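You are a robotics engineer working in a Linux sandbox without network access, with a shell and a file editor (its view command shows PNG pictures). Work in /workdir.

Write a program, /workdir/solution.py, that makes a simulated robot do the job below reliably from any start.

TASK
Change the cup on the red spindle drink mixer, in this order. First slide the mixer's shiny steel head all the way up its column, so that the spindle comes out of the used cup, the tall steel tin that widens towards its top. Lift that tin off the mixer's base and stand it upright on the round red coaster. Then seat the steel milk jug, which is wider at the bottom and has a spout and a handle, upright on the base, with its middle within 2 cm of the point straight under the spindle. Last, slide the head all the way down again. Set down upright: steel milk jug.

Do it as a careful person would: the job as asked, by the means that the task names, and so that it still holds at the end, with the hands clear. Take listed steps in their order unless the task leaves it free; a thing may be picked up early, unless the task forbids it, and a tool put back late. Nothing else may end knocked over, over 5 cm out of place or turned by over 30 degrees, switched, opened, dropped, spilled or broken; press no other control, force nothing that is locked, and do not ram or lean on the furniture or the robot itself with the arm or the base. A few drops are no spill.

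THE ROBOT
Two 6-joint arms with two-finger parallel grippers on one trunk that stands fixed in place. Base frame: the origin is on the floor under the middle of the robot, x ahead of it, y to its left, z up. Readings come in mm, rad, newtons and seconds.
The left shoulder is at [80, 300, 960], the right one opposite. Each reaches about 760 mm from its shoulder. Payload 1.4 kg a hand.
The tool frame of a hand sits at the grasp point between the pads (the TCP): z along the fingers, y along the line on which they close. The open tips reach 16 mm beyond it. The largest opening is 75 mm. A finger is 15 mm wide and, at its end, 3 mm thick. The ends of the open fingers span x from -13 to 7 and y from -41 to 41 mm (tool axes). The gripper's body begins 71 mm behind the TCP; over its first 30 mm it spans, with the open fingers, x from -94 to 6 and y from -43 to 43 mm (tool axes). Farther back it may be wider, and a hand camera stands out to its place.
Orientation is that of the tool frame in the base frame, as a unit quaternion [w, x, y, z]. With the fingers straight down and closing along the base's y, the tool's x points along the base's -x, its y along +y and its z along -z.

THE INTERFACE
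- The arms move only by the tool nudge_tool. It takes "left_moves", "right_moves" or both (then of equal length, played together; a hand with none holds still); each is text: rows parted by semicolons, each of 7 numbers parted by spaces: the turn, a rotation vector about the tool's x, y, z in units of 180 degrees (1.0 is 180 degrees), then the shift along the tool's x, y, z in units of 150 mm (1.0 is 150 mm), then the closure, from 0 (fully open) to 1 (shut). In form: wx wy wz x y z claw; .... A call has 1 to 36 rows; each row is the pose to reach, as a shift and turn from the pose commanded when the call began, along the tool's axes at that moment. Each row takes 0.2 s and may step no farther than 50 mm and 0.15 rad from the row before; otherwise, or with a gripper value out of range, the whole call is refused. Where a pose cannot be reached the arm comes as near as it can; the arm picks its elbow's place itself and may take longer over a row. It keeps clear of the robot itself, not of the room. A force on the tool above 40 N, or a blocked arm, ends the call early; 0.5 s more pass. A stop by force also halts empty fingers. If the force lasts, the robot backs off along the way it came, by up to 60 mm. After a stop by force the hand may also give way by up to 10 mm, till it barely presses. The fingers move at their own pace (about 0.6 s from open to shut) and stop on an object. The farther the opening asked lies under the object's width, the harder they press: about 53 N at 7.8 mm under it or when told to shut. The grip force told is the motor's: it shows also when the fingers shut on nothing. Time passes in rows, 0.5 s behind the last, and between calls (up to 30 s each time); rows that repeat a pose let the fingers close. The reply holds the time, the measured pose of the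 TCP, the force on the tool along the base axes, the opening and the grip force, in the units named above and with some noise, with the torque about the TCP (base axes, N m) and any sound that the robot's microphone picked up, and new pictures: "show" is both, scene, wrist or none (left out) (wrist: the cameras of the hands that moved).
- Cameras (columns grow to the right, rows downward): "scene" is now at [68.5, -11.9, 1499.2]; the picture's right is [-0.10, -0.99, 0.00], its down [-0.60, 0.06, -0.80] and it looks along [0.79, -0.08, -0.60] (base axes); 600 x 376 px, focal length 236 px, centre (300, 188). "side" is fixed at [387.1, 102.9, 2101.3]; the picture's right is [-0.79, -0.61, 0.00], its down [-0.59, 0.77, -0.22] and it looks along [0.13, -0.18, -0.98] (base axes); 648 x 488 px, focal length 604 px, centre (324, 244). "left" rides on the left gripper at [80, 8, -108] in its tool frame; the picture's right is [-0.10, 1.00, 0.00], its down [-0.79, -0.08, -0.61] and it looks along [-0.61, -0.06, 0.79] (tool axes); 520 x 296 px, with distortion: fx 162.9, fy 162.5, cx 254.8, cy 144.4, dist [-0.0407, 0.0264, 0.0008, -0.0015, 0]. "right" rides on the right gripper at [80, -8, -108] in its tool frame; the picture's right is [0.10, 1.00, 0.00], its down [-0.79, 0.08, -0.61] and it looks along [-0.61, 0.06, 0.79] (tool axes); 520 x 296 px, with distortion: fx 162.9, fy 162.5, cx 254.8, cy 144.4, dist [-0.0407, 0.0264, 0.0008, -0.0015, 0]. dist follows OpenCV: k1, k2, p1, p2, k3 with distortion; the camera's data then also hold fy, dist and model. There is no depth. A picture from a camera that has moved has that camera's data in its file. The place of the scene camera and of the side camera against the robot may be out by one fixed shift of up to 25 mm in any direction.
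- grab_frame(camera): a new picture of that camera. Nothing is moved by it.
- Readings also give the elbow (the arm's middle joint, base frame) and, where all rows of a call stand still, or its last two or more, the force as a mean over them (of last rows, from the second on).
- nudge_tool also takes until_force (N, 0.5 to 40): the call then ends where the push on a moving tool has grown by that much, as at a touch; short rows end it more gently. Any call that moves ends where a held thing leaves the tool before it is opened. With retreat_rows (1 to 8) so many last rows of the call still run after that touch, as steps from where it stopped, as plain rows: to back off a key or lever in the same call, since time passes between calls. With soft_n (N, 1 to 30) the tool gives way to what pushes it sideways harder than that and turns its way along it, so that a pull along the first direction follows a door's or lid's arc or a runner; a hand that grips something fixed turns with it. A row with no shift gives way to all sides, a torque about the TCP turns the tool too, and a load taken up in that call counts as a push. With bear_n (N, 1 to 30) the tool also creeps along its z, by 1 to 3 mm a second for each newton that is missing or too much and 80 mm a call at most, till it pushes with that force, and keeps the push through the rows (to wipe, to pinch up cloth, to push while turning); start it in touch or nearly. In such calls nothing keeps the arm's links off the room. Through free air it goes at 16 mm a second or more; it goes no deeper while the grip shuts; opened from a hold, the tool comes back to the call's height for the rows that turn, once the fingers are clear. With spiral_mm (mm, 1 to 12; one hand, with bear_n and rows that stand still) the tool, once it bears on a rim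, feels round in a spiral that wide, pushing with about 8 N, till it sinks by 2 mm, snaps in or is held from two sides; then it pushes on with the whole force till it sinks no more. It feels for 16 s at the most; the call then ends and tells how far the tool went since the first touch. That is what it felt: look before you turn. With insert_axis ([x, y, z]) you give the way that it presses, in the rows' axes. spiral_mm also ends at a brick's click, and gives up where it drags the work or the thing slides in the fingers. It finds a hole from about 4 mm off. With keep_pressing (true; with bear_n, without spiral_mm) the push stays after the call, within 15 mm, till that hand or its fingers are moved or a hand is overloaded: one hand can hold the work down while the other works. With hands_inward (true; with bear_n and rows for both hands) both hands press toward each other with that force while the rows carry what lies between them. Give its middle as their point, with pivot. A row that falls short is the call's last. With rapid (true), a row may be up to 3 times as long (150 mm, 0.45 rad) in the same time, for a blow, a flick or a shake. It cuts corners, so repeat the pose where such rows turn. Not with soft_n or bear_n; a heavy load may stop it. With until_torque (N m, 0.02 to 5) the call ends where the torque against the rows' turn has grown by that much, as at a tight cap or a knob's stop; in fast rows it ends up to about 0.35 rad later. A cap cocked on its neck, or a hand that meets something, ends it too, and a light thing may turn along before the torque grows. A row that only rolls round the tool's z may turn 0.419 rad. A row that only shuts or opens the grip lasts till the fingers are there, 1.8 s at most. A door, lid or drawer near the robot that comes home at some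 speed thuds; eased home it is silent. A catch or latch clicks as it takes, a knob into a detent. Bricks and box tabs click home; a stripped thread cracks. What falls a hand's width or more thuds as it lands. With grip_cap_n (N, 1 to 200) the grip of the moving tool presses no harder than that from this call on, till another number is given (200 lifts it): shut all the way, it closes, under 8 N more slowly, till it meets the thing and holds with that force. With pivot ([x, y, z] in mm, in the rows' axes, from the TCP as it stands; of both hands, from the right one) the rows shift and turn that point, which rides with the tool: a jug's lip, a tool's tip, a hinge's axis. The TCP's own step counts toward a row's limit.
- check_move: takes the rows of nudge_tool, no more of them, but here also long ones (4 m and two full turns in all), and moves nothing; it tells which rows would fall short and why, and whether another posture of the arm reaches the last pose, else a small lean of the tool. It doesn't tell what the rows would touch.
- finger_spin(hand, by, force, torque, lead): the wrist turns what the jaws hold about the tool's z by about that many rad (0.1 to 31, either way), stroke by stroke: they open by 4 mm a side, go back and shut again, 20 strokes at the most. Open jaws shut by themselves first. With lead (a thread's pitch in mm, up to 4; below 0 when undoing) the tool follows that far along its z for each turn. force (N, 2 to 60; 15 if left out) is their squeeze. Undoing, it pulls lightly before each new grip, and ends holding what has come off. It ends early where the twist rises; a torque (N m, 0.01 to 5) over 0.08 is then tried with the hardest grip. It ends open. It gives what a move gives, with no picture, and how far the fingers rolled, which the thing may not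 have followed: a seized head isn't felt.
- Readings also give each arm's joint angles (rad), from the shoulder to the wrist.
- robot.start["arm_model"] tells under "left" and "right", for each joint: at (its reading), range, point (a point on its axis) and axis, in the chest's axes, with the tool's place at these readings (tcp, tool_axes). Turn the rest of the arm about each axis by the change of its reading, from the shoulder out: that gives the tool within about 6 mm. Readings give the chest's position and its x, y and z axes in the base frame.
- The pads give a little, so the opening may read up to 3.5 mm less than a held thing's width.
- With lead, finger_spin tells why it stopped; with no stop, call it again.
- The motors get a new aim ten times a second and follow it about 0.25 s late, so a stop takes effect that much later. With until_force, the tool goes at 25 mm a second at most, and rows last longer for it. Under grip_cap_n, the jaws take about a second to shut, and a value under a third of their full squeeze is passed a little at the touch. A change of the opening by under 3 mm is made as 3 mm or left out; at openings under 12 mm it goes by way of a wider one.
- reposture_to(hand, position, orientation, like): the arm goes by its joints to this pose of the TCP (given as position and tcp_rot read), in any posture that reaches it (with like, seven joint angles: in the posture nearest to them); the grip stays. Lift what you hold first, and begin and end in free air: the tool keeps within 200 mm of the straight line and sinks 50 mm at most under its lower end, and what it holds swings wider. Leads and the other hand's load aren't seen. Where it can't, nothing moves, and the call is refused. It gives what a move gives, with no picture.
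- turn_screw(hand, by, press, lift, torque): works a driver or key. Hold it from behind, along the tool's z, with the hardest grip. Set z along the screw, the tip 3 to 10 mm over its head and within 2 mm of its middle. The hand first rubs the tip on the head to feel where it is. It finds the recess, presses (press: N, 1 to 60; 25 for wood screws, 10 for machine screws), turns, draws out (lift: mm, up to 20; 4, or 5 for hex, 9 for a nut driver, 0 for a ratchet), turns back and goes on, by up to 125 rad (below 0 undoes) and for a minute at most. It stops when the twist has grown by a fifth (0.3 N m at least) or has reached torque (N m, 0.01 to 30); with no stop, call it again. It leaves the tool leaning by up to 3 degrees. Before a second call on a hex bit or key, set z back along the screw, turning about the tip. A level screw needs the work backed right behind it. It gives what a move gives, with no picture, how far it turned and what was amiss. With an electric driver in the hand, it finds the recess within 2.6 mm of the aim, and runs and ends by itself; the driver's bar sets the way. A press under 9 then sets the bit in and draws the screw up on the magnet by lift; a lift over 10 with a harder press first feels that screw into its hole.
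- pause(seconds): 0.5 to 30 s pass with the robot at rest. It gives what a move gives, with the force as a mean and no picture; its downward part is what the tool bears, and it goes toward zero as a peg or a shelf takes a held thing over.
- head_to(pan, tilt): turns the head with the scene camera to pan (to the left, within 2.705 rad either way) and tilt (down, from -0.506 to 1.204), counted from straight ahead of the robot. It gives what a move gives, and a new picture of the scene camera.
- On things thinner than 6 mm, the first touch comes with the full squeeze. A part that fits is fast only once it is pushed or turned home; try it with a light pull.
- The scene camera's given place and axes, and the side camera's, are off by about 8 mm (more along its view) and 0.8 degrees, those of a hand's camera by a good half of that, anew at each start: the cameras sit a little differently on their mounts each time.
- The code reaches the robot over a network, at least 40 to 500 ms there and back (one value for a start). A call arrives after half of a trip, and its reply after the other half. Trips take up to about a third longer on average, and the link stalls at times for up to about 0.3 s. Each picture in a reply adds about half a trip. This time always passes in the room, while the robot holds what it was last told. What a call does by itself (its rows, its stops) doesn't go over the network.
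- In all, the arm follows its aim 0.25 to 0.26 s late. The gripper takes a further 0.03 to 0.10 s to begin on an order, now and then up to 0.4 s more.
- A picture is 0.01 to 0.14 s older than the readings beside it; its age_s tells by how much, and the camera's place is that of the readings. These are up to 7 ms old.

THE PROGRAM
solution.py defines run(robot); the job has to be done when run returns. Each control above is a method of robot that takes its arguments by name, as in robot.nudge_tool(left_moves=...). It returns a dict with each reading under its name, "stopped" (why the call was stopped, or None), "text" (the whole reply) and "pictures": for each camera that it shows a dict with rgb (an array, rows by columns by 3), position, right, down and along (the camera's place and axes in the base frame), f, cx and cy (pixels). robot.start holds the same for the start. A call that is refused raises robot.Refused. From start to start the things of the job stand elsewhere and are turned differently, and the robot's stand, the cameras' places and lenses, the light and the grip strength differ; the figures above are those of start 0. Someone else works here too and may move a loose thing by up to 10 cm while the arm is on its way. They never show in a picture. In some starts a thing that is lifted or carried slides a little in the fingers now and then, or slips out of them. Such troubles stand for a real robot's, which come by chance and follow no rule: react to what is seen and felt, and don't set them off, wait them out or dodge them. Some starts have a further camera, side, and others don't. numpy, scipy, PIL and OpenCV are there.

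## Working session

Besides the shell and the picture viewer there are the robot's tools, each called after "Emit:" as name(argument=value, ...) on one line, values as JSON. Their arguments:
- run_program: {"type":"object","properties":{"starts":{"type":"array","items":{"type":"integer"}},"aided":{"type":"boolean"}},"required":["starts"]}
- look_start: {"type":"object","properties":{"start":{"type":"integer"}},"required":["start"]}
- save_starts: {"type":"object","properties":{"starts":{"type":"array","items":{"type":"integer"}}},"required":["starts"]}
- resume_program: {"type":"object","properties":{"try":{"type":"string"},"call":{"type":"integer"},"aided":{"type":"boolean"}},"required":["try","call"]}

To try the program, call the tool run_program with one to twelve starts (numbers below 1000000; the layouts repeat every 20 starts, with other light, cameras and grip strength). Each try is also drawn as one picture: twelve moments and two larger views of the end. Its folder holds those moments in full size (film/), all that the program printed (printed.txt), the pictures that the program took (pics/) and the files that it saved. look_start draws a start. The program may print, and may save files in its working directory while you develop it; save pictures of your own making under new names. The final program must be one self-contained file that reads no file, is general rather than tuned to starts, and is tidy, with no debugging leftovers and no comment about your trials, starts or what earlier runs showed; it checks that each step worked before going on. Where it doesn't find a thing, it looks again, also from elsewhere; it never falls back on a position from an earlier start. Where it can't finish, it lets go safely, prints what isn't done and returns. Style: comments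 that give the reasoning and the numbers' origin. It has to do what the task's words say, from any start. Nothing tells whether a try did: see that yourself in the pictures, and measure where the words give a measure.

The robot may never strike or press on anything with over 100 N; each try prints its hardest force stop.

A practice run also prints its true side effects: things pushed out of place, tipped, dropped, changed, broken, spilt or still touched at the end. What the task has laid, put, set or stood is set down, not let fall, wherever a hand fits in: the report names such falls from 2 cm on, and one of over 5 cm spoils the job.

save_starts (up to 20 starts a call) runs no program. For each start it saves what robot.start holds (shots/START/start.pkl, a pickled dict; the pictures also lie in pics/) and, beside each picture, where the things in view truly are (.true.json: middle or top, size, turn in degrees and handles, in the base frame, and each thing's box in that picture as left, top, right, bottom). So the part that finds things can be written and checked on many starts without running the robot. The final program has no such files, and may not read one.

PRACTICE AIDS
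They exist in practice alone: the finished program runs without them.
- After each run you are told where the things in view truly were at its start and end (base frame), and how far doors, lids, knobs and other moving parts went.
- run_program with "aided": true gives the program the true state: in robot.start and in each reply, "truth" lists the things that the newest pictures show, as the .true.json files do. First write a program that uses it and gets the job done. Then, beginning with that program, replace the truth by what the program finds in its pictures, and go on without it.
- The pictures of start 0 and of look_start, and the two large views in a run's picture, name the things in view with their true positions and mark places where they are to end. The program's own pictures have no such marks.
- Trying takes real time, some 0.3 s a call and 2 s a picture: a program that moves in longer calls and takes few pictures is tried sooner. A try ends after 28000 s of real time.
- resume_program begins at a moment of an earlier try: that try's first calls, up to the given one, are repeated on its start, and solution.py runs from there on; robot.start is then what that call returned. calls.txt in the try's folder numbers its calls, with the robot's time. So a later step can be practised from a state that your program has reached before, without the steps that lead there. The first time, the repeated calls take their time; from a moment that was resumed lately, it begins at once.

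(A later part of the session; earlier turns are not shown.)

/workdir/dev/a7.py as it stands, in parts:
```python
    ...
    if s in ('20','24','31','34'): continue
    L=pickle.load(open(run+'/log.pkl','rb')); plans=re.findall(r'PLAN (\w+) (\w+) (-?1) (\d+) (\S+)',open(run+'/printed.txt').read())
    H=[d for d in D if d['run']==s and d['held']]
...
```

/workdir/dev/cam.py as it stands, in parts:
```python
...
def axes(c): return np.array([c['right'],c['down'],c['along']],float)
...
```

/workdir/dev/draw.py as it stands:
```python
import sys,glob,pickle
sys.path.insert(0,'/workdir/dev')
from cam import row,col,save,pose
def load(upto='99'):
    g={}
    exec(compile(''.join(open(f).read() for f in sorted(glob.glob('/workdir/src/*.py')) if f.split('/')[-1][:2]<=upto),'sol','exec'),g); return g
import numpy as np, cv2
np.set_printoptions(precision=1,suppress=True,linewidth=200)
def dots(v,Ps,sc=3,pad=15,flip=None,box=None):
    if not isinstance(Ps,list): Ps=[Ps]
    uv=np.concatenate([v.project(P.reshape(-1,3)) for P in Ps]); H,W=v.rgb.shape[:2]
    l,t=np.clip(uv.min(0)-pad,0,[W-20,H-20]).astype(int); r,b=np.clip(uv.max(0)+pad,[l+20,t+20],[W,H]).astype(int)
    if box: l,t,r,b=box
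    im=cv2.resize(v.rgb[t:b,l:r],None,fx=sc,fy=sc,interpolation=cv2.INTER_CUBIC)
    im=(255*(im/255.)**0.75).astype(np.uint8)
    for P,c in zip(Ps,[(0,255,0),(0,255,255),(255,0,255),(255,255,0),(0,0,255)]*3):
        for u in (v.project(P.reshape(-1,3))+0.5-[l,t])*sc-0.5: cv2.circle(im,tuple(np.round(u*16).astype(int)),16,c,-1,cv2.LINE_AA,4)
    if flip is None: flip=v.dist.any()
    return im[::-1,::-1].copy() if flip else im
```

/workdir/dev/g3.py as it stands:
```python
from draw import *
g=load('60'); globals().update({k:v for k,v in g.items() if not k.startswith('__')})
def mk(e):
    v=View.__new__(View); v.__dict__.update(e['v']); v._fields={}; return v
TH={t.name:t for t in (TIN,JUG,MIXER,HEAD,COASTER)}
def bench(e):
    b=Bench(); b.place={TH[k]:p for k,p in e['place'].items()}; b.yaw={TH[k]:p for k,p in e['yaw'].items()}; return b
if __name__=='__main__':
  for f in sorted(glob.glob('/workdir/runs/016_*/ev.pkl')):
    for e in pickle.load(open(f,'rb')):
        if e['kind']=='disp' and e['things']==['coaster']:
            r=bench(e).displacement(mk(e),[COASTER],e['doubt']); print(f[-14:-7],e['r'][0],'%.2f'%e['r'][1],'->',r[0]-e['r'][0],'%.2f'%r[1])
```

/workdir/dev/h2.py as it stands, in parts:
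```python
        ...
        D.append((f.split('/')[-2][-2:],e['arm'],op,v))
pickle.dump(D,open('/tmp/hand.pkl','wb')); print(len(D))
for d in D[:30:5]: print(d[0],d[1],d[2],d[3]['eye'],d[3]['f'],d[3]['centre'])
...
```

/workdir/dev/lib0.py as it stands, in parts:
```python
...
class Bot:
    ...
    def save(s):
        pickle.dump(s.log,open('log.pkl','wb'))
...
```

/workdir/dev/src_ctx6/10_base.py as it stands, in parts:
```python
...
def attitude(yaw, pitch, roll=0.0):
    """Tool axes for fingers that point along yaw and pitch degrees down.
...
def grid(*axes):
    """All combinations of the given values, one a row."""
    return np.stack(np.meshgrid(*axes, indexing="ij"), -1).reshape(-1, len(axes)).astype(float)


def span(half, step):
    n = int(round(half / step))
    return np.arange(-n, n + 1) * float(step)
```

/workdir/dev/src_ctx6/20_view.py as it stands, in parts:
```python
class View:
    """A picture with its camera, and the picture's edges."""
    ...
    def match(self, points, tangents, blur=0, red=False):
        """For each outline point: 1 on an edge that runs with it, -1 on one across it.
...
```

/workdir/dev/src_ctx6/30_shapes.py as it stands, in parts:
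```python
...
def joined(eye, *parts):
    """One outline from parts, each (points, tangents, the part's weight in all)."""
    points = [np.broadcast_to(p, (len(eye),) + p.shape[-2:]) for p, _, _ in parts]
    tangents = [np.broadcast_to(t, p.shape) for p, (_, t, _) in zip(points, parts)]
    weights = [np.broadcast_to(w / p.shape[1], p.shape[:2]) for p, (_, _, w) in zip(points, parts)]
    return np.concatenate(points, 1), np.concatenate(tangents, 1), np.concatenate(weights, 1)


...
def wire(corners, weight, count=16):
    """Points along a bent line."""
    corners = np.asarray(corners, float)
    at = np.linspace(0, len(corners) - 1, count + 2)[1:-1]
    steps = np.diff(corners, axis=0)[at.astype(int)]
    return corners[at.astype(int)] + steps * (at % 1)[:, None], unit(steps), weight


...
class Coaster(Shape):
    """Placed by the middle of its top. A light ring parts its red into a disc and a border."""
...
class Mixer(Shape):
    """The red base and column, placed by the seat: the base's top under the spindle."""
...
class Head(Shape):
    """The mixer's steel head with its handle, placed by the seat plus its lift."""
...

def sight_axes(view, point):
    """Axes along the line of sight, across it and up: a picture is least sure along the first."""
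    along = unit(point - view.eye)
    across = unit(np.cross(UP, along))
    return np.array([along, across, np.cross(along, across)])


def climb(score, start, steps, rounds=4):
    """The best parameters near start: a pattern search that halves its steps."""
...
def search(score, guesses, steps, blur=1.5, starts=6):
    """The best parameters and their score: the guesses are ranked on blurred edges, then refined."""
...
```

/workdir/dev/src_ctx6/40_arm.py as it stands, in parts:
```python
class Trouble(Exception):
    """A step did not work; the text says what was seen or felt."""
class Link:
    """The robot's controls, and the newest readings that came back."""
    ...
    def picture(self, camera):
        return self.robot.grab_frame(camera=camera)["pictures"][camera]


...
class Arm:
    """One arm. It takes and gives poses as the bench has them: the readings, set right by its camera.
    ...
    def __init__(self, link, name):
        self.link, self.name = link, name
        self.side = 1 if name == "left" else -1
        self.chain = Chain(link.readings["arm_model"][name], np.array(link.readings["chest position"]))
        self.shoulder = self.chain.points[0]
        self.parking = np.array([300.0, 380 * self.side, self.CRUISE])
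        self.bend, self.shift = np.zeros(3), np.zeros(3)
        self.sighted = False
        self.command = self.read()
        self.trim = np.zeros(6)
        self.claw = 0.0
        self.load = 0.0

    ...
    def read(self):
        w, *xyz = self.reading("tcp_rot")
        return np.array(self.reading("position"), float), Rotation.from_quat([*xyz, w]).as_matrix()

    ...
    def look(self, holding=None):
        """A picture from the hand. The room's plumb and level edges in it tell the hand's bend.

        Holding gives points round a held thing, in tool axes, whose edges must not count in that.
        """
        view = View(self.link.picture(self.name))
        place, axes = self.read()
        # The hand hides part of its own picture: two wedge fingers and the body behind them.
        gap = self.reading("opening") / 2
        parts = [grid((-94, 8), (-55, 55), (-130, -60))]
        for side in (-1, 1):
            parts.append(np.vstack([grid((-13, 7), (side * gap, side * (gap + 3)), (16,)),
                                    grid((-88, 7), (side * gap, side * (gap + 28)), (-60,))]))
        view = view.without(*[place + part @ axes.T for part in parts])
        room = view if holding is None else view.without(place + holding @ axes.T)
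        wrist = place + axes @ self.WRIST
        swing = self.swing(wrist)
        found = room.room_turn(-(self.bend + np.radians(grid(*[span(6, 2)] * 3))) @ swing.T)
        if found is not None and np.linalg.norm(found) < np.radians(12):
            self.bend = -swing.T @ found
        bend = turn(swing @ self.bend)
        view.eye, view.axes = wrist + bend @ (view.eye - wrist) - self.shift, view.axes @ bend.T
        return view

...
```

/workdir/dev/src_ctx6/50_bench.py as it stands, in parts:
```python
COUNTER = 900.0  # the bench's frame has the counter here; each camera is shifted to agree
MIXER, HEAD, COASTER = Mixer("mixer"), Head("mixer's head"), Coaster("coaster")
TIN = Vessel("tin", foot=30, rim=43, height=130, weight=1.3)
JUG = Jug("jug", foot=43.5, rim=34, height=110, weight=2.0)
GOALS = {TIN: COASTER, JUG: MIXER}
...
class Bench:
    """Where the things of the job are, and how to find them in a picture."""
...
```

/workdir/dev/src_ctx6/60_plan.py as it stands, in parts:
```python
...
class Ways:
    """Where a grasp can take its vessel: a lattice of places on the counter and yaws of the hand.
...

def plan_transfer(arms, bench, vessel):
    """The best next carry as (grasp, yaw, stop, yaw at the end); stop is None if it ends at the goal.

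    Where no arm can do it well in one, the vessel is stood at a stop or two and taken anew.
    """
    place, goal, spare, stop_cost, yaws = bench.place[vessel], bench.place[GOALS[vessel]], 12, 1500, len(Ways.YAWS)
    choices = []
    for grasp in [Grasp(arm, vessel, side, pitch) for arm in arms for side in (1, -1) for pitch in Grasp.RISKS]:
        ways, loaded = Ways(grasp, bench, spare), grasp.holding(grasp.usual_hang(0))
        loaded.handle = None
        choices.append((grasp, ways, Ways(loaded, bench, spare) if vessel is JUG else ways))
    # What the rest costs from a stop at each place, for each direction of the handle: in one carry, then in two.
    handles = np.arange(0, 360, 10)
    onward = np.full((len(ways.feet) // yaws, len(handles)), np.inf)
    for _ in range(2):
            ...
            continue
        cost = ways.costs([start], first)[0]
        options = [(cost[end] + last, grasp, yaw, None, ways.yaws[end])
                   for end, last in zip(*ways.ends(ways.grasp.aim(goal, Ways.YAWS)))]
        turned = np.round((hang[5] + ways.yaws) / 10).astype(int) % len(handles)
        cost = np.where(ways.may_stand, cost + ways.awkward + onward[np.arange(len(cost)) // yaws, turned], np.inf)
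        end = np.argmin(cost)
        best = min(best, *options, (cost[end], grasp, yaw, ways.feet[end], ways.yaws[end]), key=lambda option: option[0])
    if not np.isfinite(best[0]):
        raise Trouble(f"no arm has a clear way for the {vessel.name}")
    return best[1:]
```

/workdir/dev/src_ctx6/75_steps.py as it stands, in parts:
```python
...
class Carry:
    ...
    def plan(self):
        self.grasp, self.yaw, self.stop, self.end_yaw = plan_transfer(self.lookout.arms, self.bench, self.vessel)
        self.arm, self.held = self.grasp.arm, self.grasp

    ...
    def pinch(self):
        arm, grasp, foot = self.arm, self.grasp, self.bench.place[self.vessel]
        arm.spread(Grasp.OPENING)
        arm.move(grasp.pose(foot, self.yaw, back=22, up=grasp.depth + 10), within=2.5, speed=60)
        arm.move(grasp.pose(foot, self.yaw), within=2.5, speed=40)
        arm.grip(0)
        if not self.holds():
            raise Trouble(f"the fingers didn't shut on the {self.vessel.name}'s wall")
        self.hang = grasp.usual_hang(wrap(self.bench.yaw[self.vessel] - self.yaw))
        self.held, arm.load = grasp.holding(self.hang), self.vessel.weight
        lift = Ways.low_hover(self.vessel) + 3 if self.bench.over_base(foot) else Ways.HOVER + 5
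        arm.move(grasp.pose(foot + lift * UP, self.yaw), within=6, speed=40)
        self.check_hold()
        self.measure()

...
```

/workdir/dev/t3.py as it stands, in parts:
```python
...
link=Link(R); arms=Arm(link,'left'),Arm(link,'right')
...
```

View /tmp/a.png

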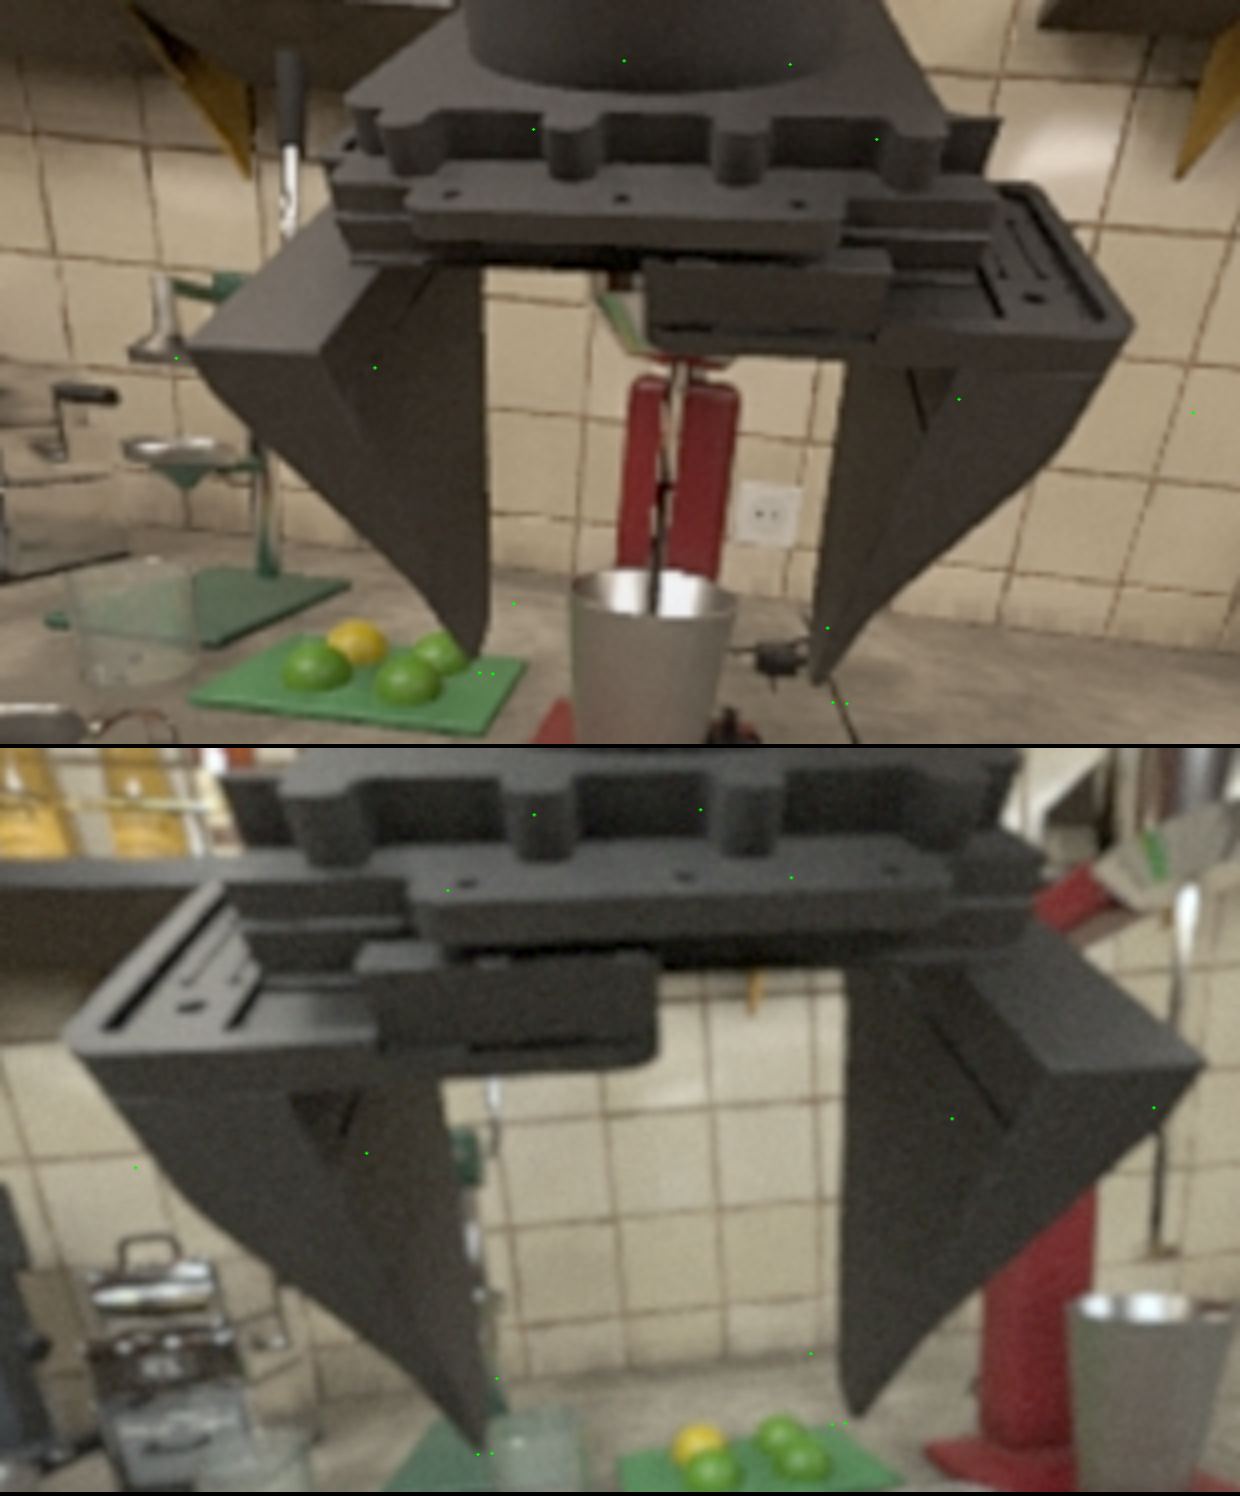

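```bash
cd /workdir; cat > dev/h3.py <<'E'
from g3 import *
D=pickle.load(open('/tmp/hand.pkl','rb'))
G={}
for s,arm,op,v in D:
    v=mk({'v':v}); v.eye=np.array([80,8 if arm=='left' else -8,-108.]); G.setdefault((s,arm),[]).append(v)
keys=list(G)[:70]
ZO=np.array([14,-5,-25,-48.]); ZI=np.array([12,2,-15,-32.])
def outline(m,side):
    parts=[]
    for s in (-1,1):
        parts.append(wire(np.c_[np.full(4,7),s*(37.5+m[:4]),ZO],25,24))
        parts.append(wire(np.c_[m[4:8],np.full(4,s*37.5),ZI],25,24))
    P=np.vstack([p[0] for p in parts]); T=np.vstack([p[1] for p in parts]); return P,T
def sc(v,P,T,x,blur): return v.match(P-x[:,None],T,blur)[0].mean(1)
m=np.array([3,7,14,24,-13,-16,-30,-48.])
def fit(vs,m,start=None):
    P,T=outline(m,1)
    f=lambda x,b: np.mean([sc(v,P,T,x,b) for v in vs],0)
    if start is not None: return climb(lambda x:f(x,0),start,(1,1,1),3)
    return search(f,grid(span(12,2),span(12,2),span(12,2)),(1,1,1),1.0,3)
X={k:fit(G[k][:2],m) for k in keys}
for it in range(6):
    mean=np.median([X[k][0] for k in keys],0); print(it,'mean',mean,'sd',np.std([X[k][0] for k in keys],0),'score',np.percentile([X[k][1] for k in keys],[0,10,50]).round(2).tolist(),m)
    X={k:(X[k][0]-mean,0) for k in keys}
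    def tot(mm,blur):
        P,T=outline(mm,1); return np.mean([sc(v,P,T,X[k][0][None],blur)[0] for k in keys for v in G[k][:1]])
    from scipy.optimize import minimize
    for blur in ((2,0.7) if it<3 else (0,)):
        m=minimize(lambda mm:-tot(mm,blur),m,method='Powell',options=dict(xtol=0.1,maxiter=2)).x
    X={k:fit(G[k][:2],m,None if it%2 else X[k][0]) for k in keys}
print(m)
for k in keys[:24]: print(k,X[k][0],'%.2f'%X[k][1],*[fit([v],m)[0] for v in G[k]])
P,T=outline(m,1)
save('/tmp/a.png',col([row([dots(G[k][0],P-X[k][0],sc=3,box=(130,110,390,240)) for k in keys[j:j+2]]) for j in (0,2,4)]))
E
time python3 dev/h3.py
```

```text
0 mean [0.6 0.  4.4] sd [3.8 2.7 4.8] score [0.39, 0.63, 0.68] [  3.   7.  14.  24. -13. -16. -30. -48.]
1 mean [0.  0.  0.1] sd [3.8 2.7 4.8] score [0.37, 0.71, 0.76] [  2.3   5.1  11.6  21.7  -7.6 -15.9 -27.3 -38.1]
2 mean [0.  0.  0.1] sd [3.8 2.7 5.1] score [0.64, 0.71, 0.76] [  2.4   5.1  11.6  21.7  -7.  -15.8 -27.3 -37.9]
3 mean [ 0.   0.  -0.1] sd [3.8 2.7 5.1] score [0.64, 0.71, 0.77] [  2.4   5.1  11.6  21.7  -6.8 -15.6 -27.2 -37.8]
4 mean [0.  0.  0.5] sd [3.8 2.7 5.1] score [0.64, 0.71, 0.76] [  2.4   5.2  11.7  21.8  -7.  -15.6 -27.3 -37.8]
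5 mean [ 0.1  0.  -0.4] sd [3.8 2.7 5.1] score [0.64, 0.71, 0.77] [  2.4   5.1  11.5  21.7  -6.6 -15.1 -26.9 -37.4]
[  2.4   5.1  11.7  21.8  -6.8 -15.3 -27.3 -37.7]
('60', 'right') [ 3.5 -4.5 -2.5] 0.73 [ 3.2 -4.5 -2.2] [ 3.5 -4.2 -2. ] [ 3.2 -4.  -1.8] [ 3.5 -4.2 -2.5] [ 3.2 -4.  -1.8] [ 3.5 -4.2 -2.2] [ 3.8 -4.2 -2.2] [ 3.5 -4.2 -2.2]
('60', 'left') [-6.2  0.8  8.2] 0.65 [-6.2  0.8  8. ] [-6.2  0.8  8.2] [-6.2  0.8  8. ] [-6.   0.5  7. ]
('61', 'right') [ 1.  -3.8 -6. ] 0.79 [ 0.5 -3.8 -4.8] [ 1.  -3.5 -5.8] [ 1.2 -3.8 -6.2] [ 1.  -3.8 -6.2]
('61', 'left') [ 7.  -3.8  1.2] 0.82 [ 7.  -3.8  1.2] [ 7.  -3.8  1.2] [ 7.  -3.8  1. ] [ 7.2 -3.8  0.8]
('62', 'right') [-5.2  1.   5.8] 0.76 [-5.5  1.   6.2] [-5.  1.  5.] [-5.2  1.2  5.2] [-5.   0.8  5.2]
('62', 'left') [-0.8 -6.  -2. ] 0.74 [-0.8 -6.  -2. ]
('63', 'right') [0.  2.2 2.2] 0.82 [-0.2  2.2  2.8] [0.2 2.  1.2] [0.2 2.2 2.2] [0.2 2.  1.8]
('63', 'left') [-3.2 -1.8  7. ] 0.75 [-3.2 -1.8  7.2] [-3.5 -1.8  7.2] [-3.5 -1.8  7.5] [-3.5 -1.8  7.2]
('64', 'right') [ 2.8 -2.8 -1.5] 0.81 [ 2.5 -2.8 -0.8] [ 3.  -2.8 -1.8] [ 2.8 -2.8 -1.8] [ 2.8 -2.8 -1.8]
('64', 'left') [-4.5  2.2  0.8] 0.75 [-4.5  2.   0.5] [-4.5  2.2  1.2] [-4.5  2.2  1.2] [-4.5  2.2  1.2]
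('65', 'right') [-1.  0.  4.] 0.80 [-1.2  0.   4.2] [-0.5 -0.2  3.2] [-0.5 -0.2  3.2] [-0.5 -0.2  3.2]
('65', 'left') [-7.  -2.   5.2] 0.76 [-7.  -2.   5.2] [-7.  -2.   5.2] [-7.  -2.2  4.8] [-6.8 -2.   5.2]
('66', 'right') [-1.5  0.   2.2] 0.81 [-1.8  0.   2.5] [-1.5  0.   2.2] [-1.5  0.   2.2] [-1.5  0.2  2.5] [-1.8 -0.2  2.2] [-1.5  0.   2. ] [-1.5  0.   2. ] [-1.8  0.   2.5]
('66', 'left') [1.5 3.2 2.5] 0.72 [1.2 3.2 3.2] [2.2 2.8 0.5] [1.2 3.  3. ] [1.  3.5 2.8]
('67', 'right') [ 0.5 -2.8 -3. ] 0.77 [ 0.  -2.5 -2. ] [ 0.8 -2.8 -3.2] [ 0.8 -2.8 -3.2] [ 0.5 -2.5 -3. ]
('67', 'left') [-1.   3.8  4.2] 0.73 [-1.  4.  4.] [-1.   3.8  4.2] [-1.   4.   4.8] [-1.   3.8  4.2]
('68', 'right') [5.8 5.  0. ] 0.79 [5.2 5.2 1.2] [5.8 5.  0. ] [5.8 5.  0. ] [5.5 5.2 1. ] [5.5 5.  0.8] [5.5 5.  1. ] [ 6.5  5.2 -2. ] [5.5 5.  0. ]
('68', 'left') [-5.  -1.2  6.2] 0.64 [-5.  -1.2  6. ] [-5.  -1.5  6.5] [-5.  -1.2  6. ] [-5.2 -1.5  6.8]
('69', 'right') [-6.8  2.8  4.8] 0.77 [-6.8  2.8  4.8] [-6.8  2.8  4.8] [-6.5  2.8  4.8] [-6.8  2.5  4.8] [-6.5  2.8  4.8] [-6.5  2.5  4.2] [-6.8  2.5  4.8] [-6.2  2.8  4.2]
('69', 'left') [ 1.   3.5 -4.5] 0.74 [ 0.8  3.2 -3.5] [ 1.   3.5 -4.5] [ 0.8  3.5 -4. ] [ 1.   3.2 -4. ]
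('70', 'right') [0.  3.5 8. ] 0.81 [0.  3.5 7.8] [0.  3.2 7.8] [0.  3.2 7.8] [0.  3.2 7.8]
('70', 'left') [  0.8   2.8 -10. ] 0.69 [  0.8   2.8 -10. ] [  0.8   3.  -10.2] [  1.    2.8 -10.2] [  0.8   2.8 -10. ]
('71', 'right') [1.8 0.5 7. ] 0.82 [1.8 0.2 7.2] [2.  0.5 6. ] [1.8 0.5 6.8] [1.5 0.5 7.8] [2.  0.2 7.5] [2.5 0.5 6.5] [2.2 0.  5.2] [1.8 0.5 6.8]
('71', 'left') [ 0.2  2.8 10.2] 0.78 [ 0.5  3.  10. ] [ 0.2  2.8 10. ] [ 0.2  3.  10.2] [ 0.2  3.  10. ]
real	2m3.327s
user	1m52.379s
sys	0m12.927s
```

View /tmp/a.png

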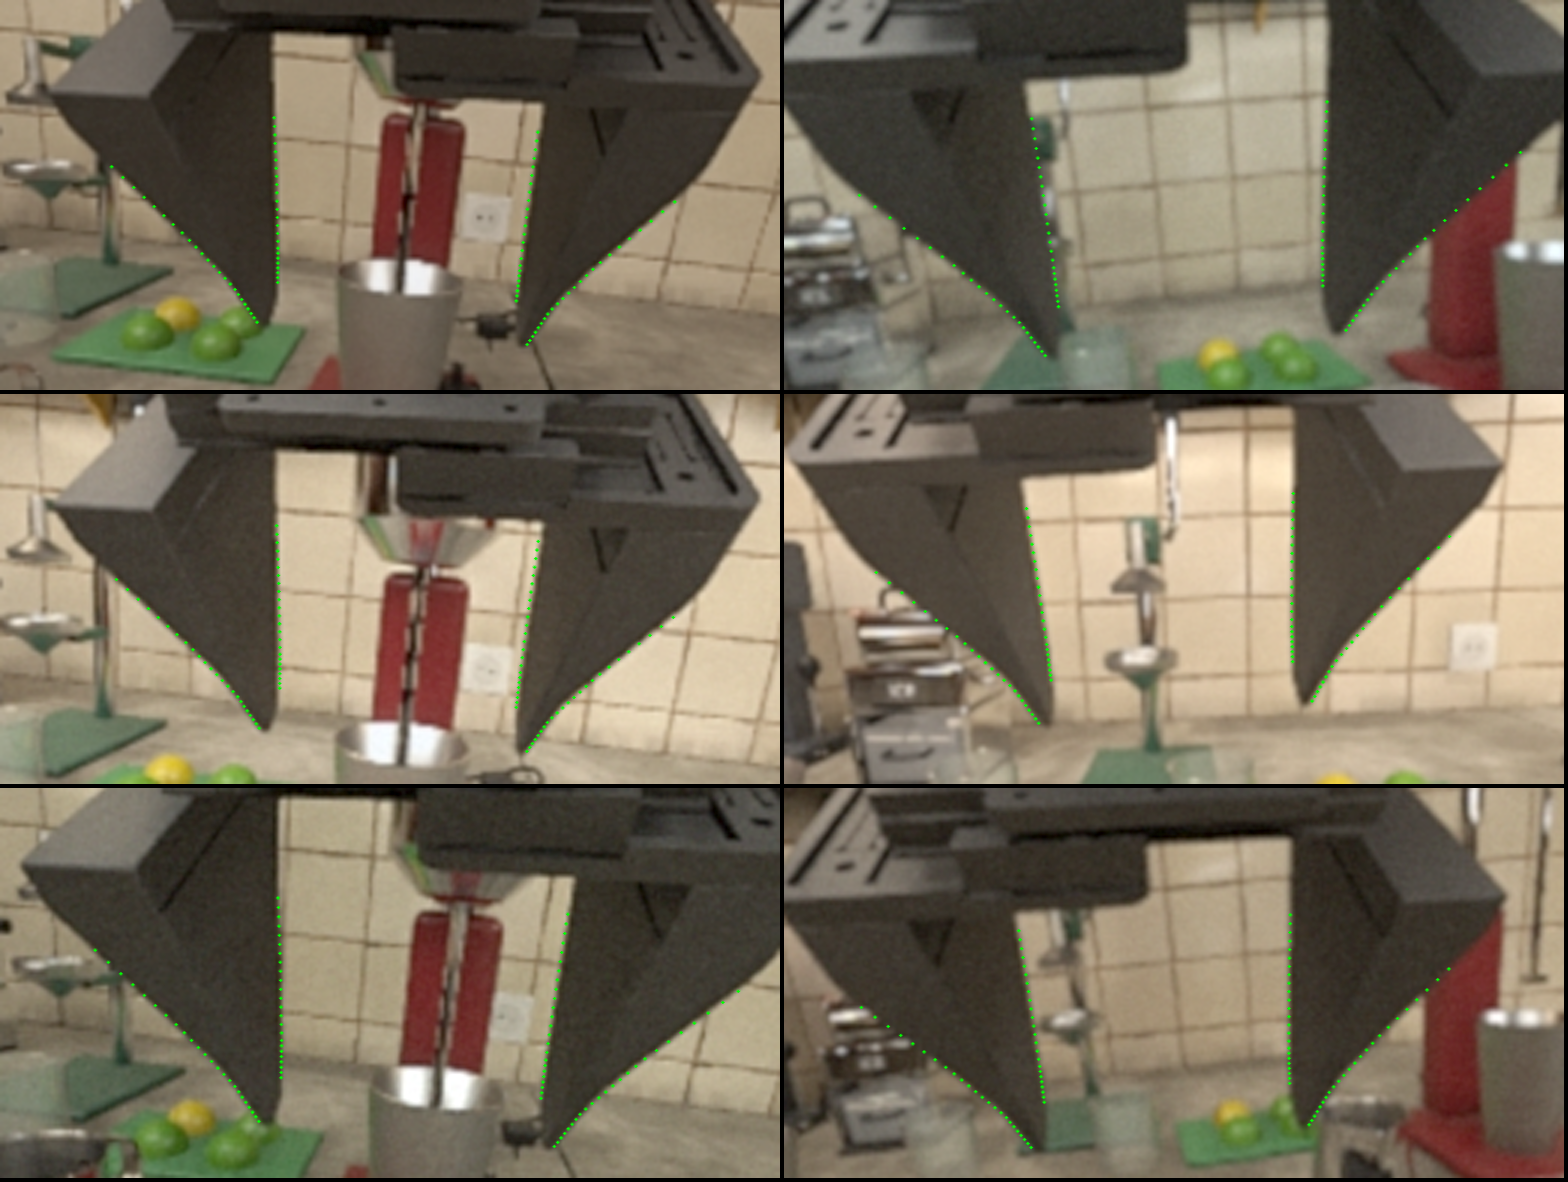

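```bash
cd /workdir; python3 - <<'E'
import re
p='src/30_shapes.py'; s=open(p).read()
s=s.replace('''def sight_axes(view, point):''','''class Fingers(Shape):
    """The wide open fingers as their own hand's camera sees them, in tool axes."""

    BACK = np.array([(7, 39.9, 14), (7, 42.6, -5), (7, 49.2, -25), (7, 59.3, -48)])
    TOP = np.array([(-6.8, 37.5, 12), (-15.3, 37.5, 2), (-27.3, 37.5, -15), (-37.7, 37.5, -32)])

    def outline(self, eye):
        return joined(eye, *[wire(edge * (1, side, 1), 25, 24) for edge in (self.BACK, self.TOP) for side in (-1, 1)])


def sight_axes(view, point):''')
open(p,'w').write(s)
E
cat > dev/h4.py <<'E'
from g3 import *
import re,os
D=pickle.load(open('/tmp/hand.pkl','rb')); F=Fingers('f'); M={}
for s,arm,op,v in D:
    if (s,arm) in M: continue
    v=mk({'v':v})
    M[s,arm]=search(lambda x,b:F.fit(v,-x,np.eye(3),b),grid(span(12,2),span(10,2),span(16,2)),(1,1,1),1.0,3)
pickle.dump(M,open('/tmp/mount.pkl','wb'))
print(np.percentile([m[1] for m in M.values()],[0,10,50]).tolist(), np.mean([m[0] for m in M.values()],0))
R=[]
for f in sorted(glob.glob('/workdir/runs/01[6-9]_*/dbg.txt')):
    s=f.split('/')[-2][-2:]; L=open(f).read().split('\n'); plan=None
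    for i,l in enumerate(L):
        m=re.search(r'PLAN (\w+) (\w+) (-?1) (\d+)',l)
        if m: plan=m.groups()
        m=re.search(r'grip 0 ([\d.]+)',l)
        if m and 'hover' in L[i-1] and (s,plan[1]) in M:
            n=re.search(r'op ([\d.]+).*tilt (\d+)',L[i+1]) if 'check_hold' in L[i+1] else None
            x=attitude(0,int(plan[3]))@M[s,plan[1]][0]
            R.append((plan[0]=='jug',int(plan[3]),x[0],x[1]*int(plan[2]),x[2],float(m[1]),float(n[1]) if n else 0,int(n[2]) if n else 0,int(s)))
R=np.array(R,float)
for j in (0,1):
    r=R[R[:,0]==j]; print('jug' if j else 'tin',len(r))
    for name,c in (('op0',5),('op1',6),('tilt',7)):
        A=np.c_[r[:,2:5],np.ones(len(r))]; k=np.linalg.lstsq(A,r[:,c],rcond=None)[0]; print(name,k.round(2).tolist(),'sd %.2f -> %.2f'%(r[:,c].std(),(r[:,c]-A@k).std()))
print(R[(R[:,6]<5)|(R[:,7]>8)])
E
python3 dev/h4.py
```

```text
[0.5579532081881485, 0.6063058136289481, 0.677087740211554] [ 0.2 -0.1  0.7]Traceback (most recent call last):
  File "/workdir/dev/h4.py", line 17, in <module>
    if m and 'hover' in L[i-1] and (s,plan[1]) in M:
                                      ~~~~^^^
TypeError: 'NoneType' object is not subscriptable
```

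```bash
cd /workdir; grep -h PLAN runs/016_*/dbg.txt | head -2;  sed -i "s/m=re.search(r'PLAN (\\\\w+) (\\\\w+) (-?1) (\\\\d+)',l)/m=re.search(r'PLAN (\\\\w+) (\\\\w+) (-?1)[.0]* (\\\\d+)',l)/; s/if m and 'hover'/if m and plan and 'hover'/" dev/h4.py; python3 dev/h4.py
```

```text
 96.1  30 PLAN tin right -1 25 20.0 [ 530.1 -129.4  900. ] 20.0
103.2  32 PLAN tin right -1 25 20.0 [ 530.1 -129.4  900. ] 20.0
[0.5579532081881485, 0.6063058136289481, 0.677087740211554] [ 0.2 -0.1  0.7]
tin 79
op0 [-0.04, 0.14, 0.51, 6.99] sd 2.48 -> 1.45
op1 [-0.01, 0.21, 0.54, 6.34] sd 2.85 -> 1.83
tilt [-0.07, 0.03, 0.3, 2.54] sd 2.16 -> 1.81
jug 45
op0 [-0.12, 0.05, 0.21, 7.76] sd 1.27 -> 1.06
op1 [-0.11, -0.04, 0.11, 5.87] sd 1.51 -> 1.41
tilt [-0.3, 0.1, 0.18, 5.53] sd 3.44 -> 3.12
[[  1.   25.   -3.3   4.8  -2.3   8.5   5.3  10.   60. ]
 [  0.   25.   -4.6   4.2   1.9  10.2   7.1  10.   61. ]
 [  0.   25.   -1.9  -3.5  -7.1   2.    0.    0.   61. ]
 [  0.   20.   -1.3  -3.5  -7.2   2.    0.    0.   61. ]
 [  0.   20.   -1.3  -3.5  -7.2   2.    0.    0.   61. ]
 [  0.   20.   -1.3  -3.5  -7.2   2.    0.    0.   61. ]
 [  0.   20.   -1.3  -3.5  -7.2   2.    0.    0.   61. ]
 [  0.   20.   -1.3   3.5  -7.2   0.    0.    0.   61. ]
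 [  0.   20.   -1.3  -3.5  -7.2   2.    0.    0.   61. ]
 [  0.   20.   -1.3  -3.5  -7.2   2.    0.    0.   61. ]
 [  0.   20.   -1.3  -3.5  -7.2   2.    0.    0.   61. ]
 [  0.   20.   -1.3  -3.5  -7.2   2.    0.    0.   61. ]
 [  0.   35.    7.4  -1.   -2.1   4.2   4.    1.   63. ]
 [  0.   35.    7.4  -1.   -2.1   4.4   4.2   1.   63. ]
 [  1.   25.    3.1   0.3   0.8   7.5   0.    0.   66. ]
 [  0.   25.    6.9  -1.2   1.2   5.    4.4   2.   68. ]
 [  0.   35.    7.   -1.3  -0.    6.4   0.    0.   68. ]
 [  1.   25.    6.7  -2.8   4.3   5.1   4.6   3.   69. ]
 [  0.   25.    6.7  -3.5  -2.8   5.2   4.8   1.   70. ]
 [  1.   25.    6.7  -3.5  -2.8   5.9   4.8   7.   70. ]
 [  0.   17.    5.7   0.3  -4.4   3.5   3.2   2.   71. ]
 [  0.   17.    5.7  -0.3  -4.4   1.9   0.    0.   71. ]
 [  0.   17.    5.7   0.3  -4.4   5.1   4.8   1.   71. ]
 [  0.   25.    9.1   3.5  -4.8   4.5   4.5   0.   71. ]
 [  0.   45.   -6.5   2.   -1.2   4.5   4.4   1.   73. ]
 [  1.   25.   -0.9  -1.    1.    8.6   5.6  10.   73. ]
 [  0.   17.   -6.4   0.5  -2.2   2.4   2.4   1.   74. ]
 [  0.   25.   -2.5   1.   -3.5   5.    3.8   4.   74. ]
 [  1.   25.   -6.7   0.5  -1.3   8.    7.4  13.   74. ]
 [  0.   45.  -11.1  -4.2  -1.9   4.2   4.2   2.   79. ]
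 [  1.   25.    4.4  -0.3  -7.8   4.8   4.6   2.   82. ]
 [  0.   25.    3.    0.   -3.    3.4   3.4   1.   83. ]
 [  1.   25.    0.3   0.5   0.1   7.2   6.   14.   85. ]
 [  1.   20.    0.3   0.5   0.1   9.6   0.    0.   85. ]
 [  1.   25.   -3.6  -0.5   2.2   6.1   6.1  10.   87. ]
 [  0.   45.   14.   -2.8  -8.    3.6   3.6   1.   90. ]
 [  1.   25.    6.8  -0.5   1.5   8.6   5.5   9.   90. ]
 [  0.   25.   -4.   -0.5  -2.    7.2   1.9   6.   92. ]
 [  0.   25.   -5.1  -3.5   2.1   8.7   6.5   9.   93. ]
 [  1.   25.   -5.1   3.5   2.1   8.7   5.5  13.   93. ]
 [  1.   25.   -5.1   3.5   2.1   8.5   5.3  11.   93. ]
 [  0.   45.    6.7   2.2  -3.9   4.5   4.5   2.   95. ]]
```

```bash
cd /workdir; python3 - <<'E'
p='src/40_arm.py'; s=open(p).read()
s=s.replace('''        view = View(self.link.picture(self.name))
        place, axes = self.read()
''','''        view = View(self.link.picture(self.name))
        place, axes = self.read()
        if self.claw == 0:
            # The camera sits up to 15 mm from its given place; the fingers in its picture tell where.
            mount, score = search(lambda x, blur: FINGERS.fit(view, place - x @ axes.T, axes, blur),
                                  grid(span(12, 2), span(10, 2), span(16, 2)), (1, 1, 1), blur=1, starts=3)
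            if score > 0.4:  # they score about 0.7
                self.mounts.append(mount)
        if self.mounts:
            view.eye = view.eye + axes @ np.median(self.mounts, 0)
''')
s=s.replace("self.bend, self.shift = np.zeros(3), np.zeros(3)\n","self.bend, self.shift, self.mounts = np.zeros(3), np.zeros(3), []\n")
open(p,'w').write(s)
p='src/50_bench.py'; s=open(p).read()
s=s.replace('''MIXER, HEAD, COASTER = Mixer("mixer"), Head("mixer's head"), Coaster("coaster")''','''MIXER, HEAD, COASTER, FINGERS = Mixer("mixer"), Head("mixer's head"), Coaster("coaster"), Fingers("fingers")''')
open(p,'w').write(s)
E
cat dev/t2.py; cat dev/t3.py; python3 - <<'E'
import pickle,numpy as np,glob,re
np.set_printoptions(precision=1,suppress=True)
M=pickle.load(open('/tmp/mount.pkl','rb'))
for s in ('91','94','71','74'): print(s,M.get((s,'right')))
E
for s in 017_start71 018_start74 016_start*; do grep -q 'T\[ 720' runs/$s/dbg.txt 2>/dev/null && { echo $s; dev/s.sh $s 'align right|PLAN tin' 14 110; }; done
```

```text
from draw import *
import json,time
g=load('60'); globals().update({k:v for k,v in g.items() if not k.startswith('__')})
for n in map(int,sys.argv[1:]) if sys.argv[1:] else range(20):
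    S=pickle.load(open(f'shots/{n}/start.pkl','rb'))
    T={}
    for f in glob.glob(f'shots/{n}/pics/*.true.json'):
        J=json.load(open(f)); J=J if isinstance(J,list) else J.get('things',J)
        for t in J: T[t['name']]=t
    class R: start=S
    link=Link(R); arms=Arm(link,'left'),Arm(link,'right')
    b=Bench(); ft=lambda n:np.r_[T[n]['centre'][:2],T[n]['foot_top_z'][0]]
    b.place={MIXER:ft('mixing tin'),TIN:ft('mixing tin'),JUG:ft('steel milk jug')-[16,0,0],COASTER:ft('cork coaster')+[0,0,5]}; b.edge=b.place[MIXER][0]-200
    out=f"{n} M{b.place[MIXER][:2]} J{b.place[JUG][:2]} C{b.place[COASTER][:2]}"
    for v,goal in ((TIN,COASTER),(JUG,MIXER)):
        for k in range(3):
            t=time.time()
            try: gr,yaw,pl,y2=plan_transfer(arms,b,v)
            except Trouble as e: out+=f' | {e}'; b.place[v]=b.place[goal]; break
            hang=gr.usual_hang(b.yaw[v]-yaw); w=Ways(gr.holding(hang),b,6)
            end=pl if pl is not None else b.place[goal]
            P=np.array([p for p,_ in w.path((b.place[v],yaw),(end,y2))])
            out+=f" | {v.name} {gr.arm.name[0]}{gr.side:+d} p{gr.pitch} {yaw:.0f}>{y2:.0f} {'' if pl is None else pl[:2]} n{len(P)} h{P[:,2].max()-900:.0f} {time.time()-t:.0f}s"
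            b.place[v]=end; b.yaw[v]=hang[5]+y2
            if pl is None: break
    print(out,flush=True)
from draw import *
g=load('60'); globals().update({k:v for k,v in g.items() if not k.startswith('__')})
S=pickle.load(open(f'shots/0/start.pkl','rb'))
class R: start=S
link=Link(R); arms=Arm(link,'left'),Arm(link,'right')
b=Bench(); M=np.array([670,-240,920.]); b.place={MIXER:M,TIN:np.array([527,252,905.]),COASTER:np.array([527,252,905.])}; b.edge=480
for off,yaw in (((4,-2),-70),((6,-3),-57),((4,3),-40),((-20,-5),-40),((-5,18),-30),((5,-15),-30),((0,0),170),((10,10),20)):
    b.place[JUG]=M+[*off,0]; b.yaw[JUG]=yaw
    try: gr,y1,pl,y2=plan_transfer(arms,b,JUG); print(off,yaw,gr.arm.name,gr.side,gr.pitch,y1,pl,y2,flush=True)
    except Trouble as e: print(off,yaw,e)
91 (array([ 6.5, -3.8, -4.5]), 0.7066928898086275)
94 (array([ 6.8, -3. , -2.2]), 0.7612977648229382)
71 (array([2.5, 0.2, 6.8]), 0.7385415758634183)
74 (array([ 4. , -0.5, -5.5]), 0.7003428145364572)
017_start71
 15.5 7 align right shift [23.6 -17.4 -2 ] bend [-1.1 -7.2 -1.4] true shift [30.4 -4.1 -2 ]
 21.8 9 align right shift [18.6 -19.8 -5 ] bend [1.2 -6.9 -1.7] true shift [25.4 -6.6 -5 ]
 81.5 26 align right shift [25.4 -20.8 0.7] bend [-1 -8 -1.8] true shift [32.2 -7.6 0.7]
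 89.7 32 align right shift [20.2 -21.3 1.7] bend [-0 -6.8 -2 ] true shift [27 -8 1.7]
139.8 65 align right shift [27.9 -19.4 -0.6] bend [-0.9 -7.1 -1.4] true shift [34.7 -6.1 -20.6]
018_start74
 15.5 7 align right shift [23 7 -2.9] bend [-0.4 -4.7 -1.3] true shift [27.4 -1.7 -2.9]
 22.5 10 align right shift [22 -2.2 -5.6] bend [1.6 -3.6 -1.8] true shift [26.4 -10.9 -5.6]
 91.4 31 PLAN tin right -1 17 0.0 [604.4 -108.6 900 ] 10.0
 97.6 33 align right shift [22.3 5.8 -2.5] bend [-0.6 -4.7 -1.3] true shift [26.7 -2.8 -2.5]
 97.6 33 PLAN tin right -1 17 0.0 [604.4 -108.6 900 ] 10.0
103.2 35 align right shift [23.3 2.3 -2.4] bend [-1 -4.7 -1.7] true shift [27.7 -6.3 -2.4]
106.0 37 align right shift [19.8 1.6 1.9] bend [0.4 -4.4 -1.2] true shift [24.3 -6.4 1.9]
150.7 67 PLAN tin left 1 25 -20.0 None -10.0
161.0 69 PLAN tin left 1 25 -20.0 None -10.0
244.7 106 align right shift [28.8 7.5 -0 ] bend [-1.8 -5 -1.1] true shift [27.8 -0.5 -0 ]
333.2 116 align right shift [29.8 4.7 1.2] bend [-1.6 -4.9 -1.5] true shift [28.8 -3.3 1.2]
357.8 118 align right shift [36.5 11.6 -4.5] bend [-1.4 -5.2 -1.1] true shift [35.5 3.6 -4.5]
362.4 121 align right shift [36.8 11.2 -2.9] bend [-0.3 -4.9 -1.2] true shift [35.8 3.2 -2.9]
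016_start*
/workdir/runs/016_start60/dbg.txt: 15.6 7 align right shift [4.8 10.2 5.2] bend [-0.4 5.2 1.2] true shift [-15
/workdir/runs/016_start60/dbg.txt: 23.4 10 align right shift [3 0.7 11.4] bend [-0.9 6 -0.3] true shift [-16.9
/workdir/runs/016_start60/dbg.txt: 96.1 30 PLAN tin right -1 25 20.0 [530.1 -129.4 900 ] 20.0
/workdir/runs/016_start60/dbg.txt:103.2 32 align right shift [-0.1 13.5 4.7] bend [-0.7 5.1 1.1] true shift [-
/workdir/runs/016_start60/dbg.txt:103.2 32 PLAN tin right -1 25 20.0 [530.1 -129.4 900 ] 20.0
/workdir/runs/016_start60/dbg.txt:109.1 34 align right shift [2.1 12.8 4.9] bend [-0.9 5 1.1] true shift [-17.
/workdir/runs/016_start60/dbg.txt:112.2 36 align right shift [0.5 10.5 6.5] bend [-1.2 5 0.8] true shift [-20 
/workdir/runs/016_start60/dbg.txt:158.8 63 PLAN tin left 1 25 -40.0 None -10.0
/workdir/runs/016_start60/dbg.txt:168.0 65 PLAN tin left 1 25 -40.0 None -10.0
/workdir/runs/016_start60/dbg.txt:270.2 111 align right shift [-0.2 8.5 5.2] bend [-0.8 5.4 1.1] true shift [-
/workdir/runs/016_start60/dbg.txt:284.9 113 align right shift [6.3 7 7.5] bend [-0.5 5.6 1.4] true shift [-13.
/workdir/runs/016_start60/dbg.txt:288.8 115 align right shift [3 10.1 6.7] bend [-1.1 5.3 1.1] true shift [-19
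/workdir/runs/016_start60/dbg.txt:292.1 117 align right shift [2.2 7.3 8.1] bend [-1.5 5.2 1.3] true shift [-2
/workdir/runs/016_start60/dbg.txt:349.0 145 align right shift [7.4 7.9 7 ] bend [-0.6 5.6 1.1] true shift [-12
```

```bash
cd /workdir; python3 - <<'E'
p='src/60_plan.py'; s=open(p).read()
s=s.replace('''def plan_transfer(arms, bench, vessel):
    """The best next carry as (grasp, yaw, stop, yaw at the end); stop is None if it ends at the goal.

    Where no arm can do it well in one, the vessel is stood at a stop or two and taken anew.
    """
    place, goal, spare, stop_cost, yaws = bench.place[vessel], bench.place[GOALS[vessel]], 12, 1500, len(Ways.YAWS)
''','''def plan_transfer(arms, bench, vessel, spare):
    """The best next carry as (grasp, yaw, stop, yaw at the end); stop is None if it ends at the goal.

    Where no arm can do it well in one, the vessel is stood at a stop or two
    and taken anew. Gives None if there is no way with so many mm of reach to spare.
    """
    place, goal, stop_cost, yaws = bench.place[vessel], bench.place[GOALS[vessel]], 1500, len(Ways.YAWS)
''')
s=s.replace('''    if not np.isfinite(best[0]):
        raise Trouble(f"no arm has a clear way for the {vessel.name}")
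    return best[1:]
''','''    return best[1:] if np.isfinite(best[0]) else None
''')
open(p,'w').write(s)
E
cat > dev/t4.py <<'E'
from draw import *
import time
g=load('60'); globals().update({k:v for k,v in g.items() if not k.startswith('__')})
S=pickle.load(open(f'shots/0/start.pkl','rb'))
class R: start=S
link=Link(R); arms=Arm(link,'left'),Arm(link,'right')
for M,J,C in (((720,-240),(554,-65),(708,167)),((720,-190),(568,67),(607,223)),((720,-140),(600,80),(607,283))):
  for sh in (0,15,25,35,45):
    b=Bench(); b.place={MIXER:np.r_[M,920.],TIN:np.r_[M,920.],COASTER:np.r_[C,905.],JUG:np.r_[J,900.]}; b.edge=M[0]-190
    arms[1].shift=np.array([sh,0,0.]); out=f'{M} {sh}'
    for sp in (12,0,-12):
        p=plan_transfer(arms,b,TIN,sp)
        out+=' | %d: '%sp+('-' if p is None else f'{p[0].arm.name[0]}{p[0].side:+d} p{p[0].pitch} {p[1]:.0f} {None if p[2] is None else p[2][:2]}')
    print(out,flush=True)
E
time python3 dev/t4.py
```

```text
(720, -240) 0 | 12: r-1 p25 -10 [585.  75.] | 0: r-1 p25 0 [600.  90.] | -12: r+1 p25 10 [645.  60.]
(720, -240) 15 | 12: r-1 p20 0 [585.  75.] | 0: r-1 p25 -10 [600.  90.] | -12: r-1 p25 0 [615.  75.]
(720, -240) 25 | 12: r-1 p17 0 [615.  45.] | 0: r+1 p20 10 [615.  45.] | -12: r-1 p25 0 [585.  75.]
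(720, -240) 35 | 12: - | 0: r-1 p20 -10 [585.  75.] | -12: r+1 p20 10 [615.  30.]
(720, -240) 45 | 12: - | 0: r+1 p17 20 [585.  45.] | -12: r-1 p20 0 [585.  75.]
(720, -190) 0 | 12: r-1 p20 10 [ 585. -100.] | 0: r-1 p25 0 [600. -70.] | -12: r-1 p25 10 [600. -70.]
(720, -190) 15 | 12: r-1 p20 0 [ 585. -100.] | 0: r-1 p20 10 [ 585. -100.] | -12: r-1 p25 0 [600. -70.]
(720, -190) 25 | 12: r-1 p17 0 [ 585. -100.] | 0: r-1 p20 0 [600. -70.] | -12: r-1 p25 -10 [600. -70.]
(720, -190) 35 | 12: - | 0: r-1 p17 0 [ 585. -100.] | -12: r-1 p20 0 [600. -70.]
(720, -190) 45 | 12: - | 0: - | -12: r-1 p17 0 [ 585. -100.]
(720, -140) 0 | 12: r-1 p20 10 [585. -50.] | 0: r-1 p25 0 [585. -50.] | -12: r-1 p25 10 [585. -50.]
(720, -140) 15 | 12: r-1 p17 0 [585. -50.] | 0: r-1 p20 0 [585. -50.] | -12: r+1 p25 30 [585. -50.]
(720, -140) 25 | 12: - | 0: r-1 p17 10 [585. -50.] | -12: r-1 p20 10 [585. -50.]
(720, -140) 35 | 12: - | 0: - | -12: r+1 p20 30 [585. -50.]
(720, -140) 45 | 12: - | 0: - | -12: r-1 p17 0 [585. -50.]
real	3m6.416s
user	3m3.855s
sys	0m2.600s
```

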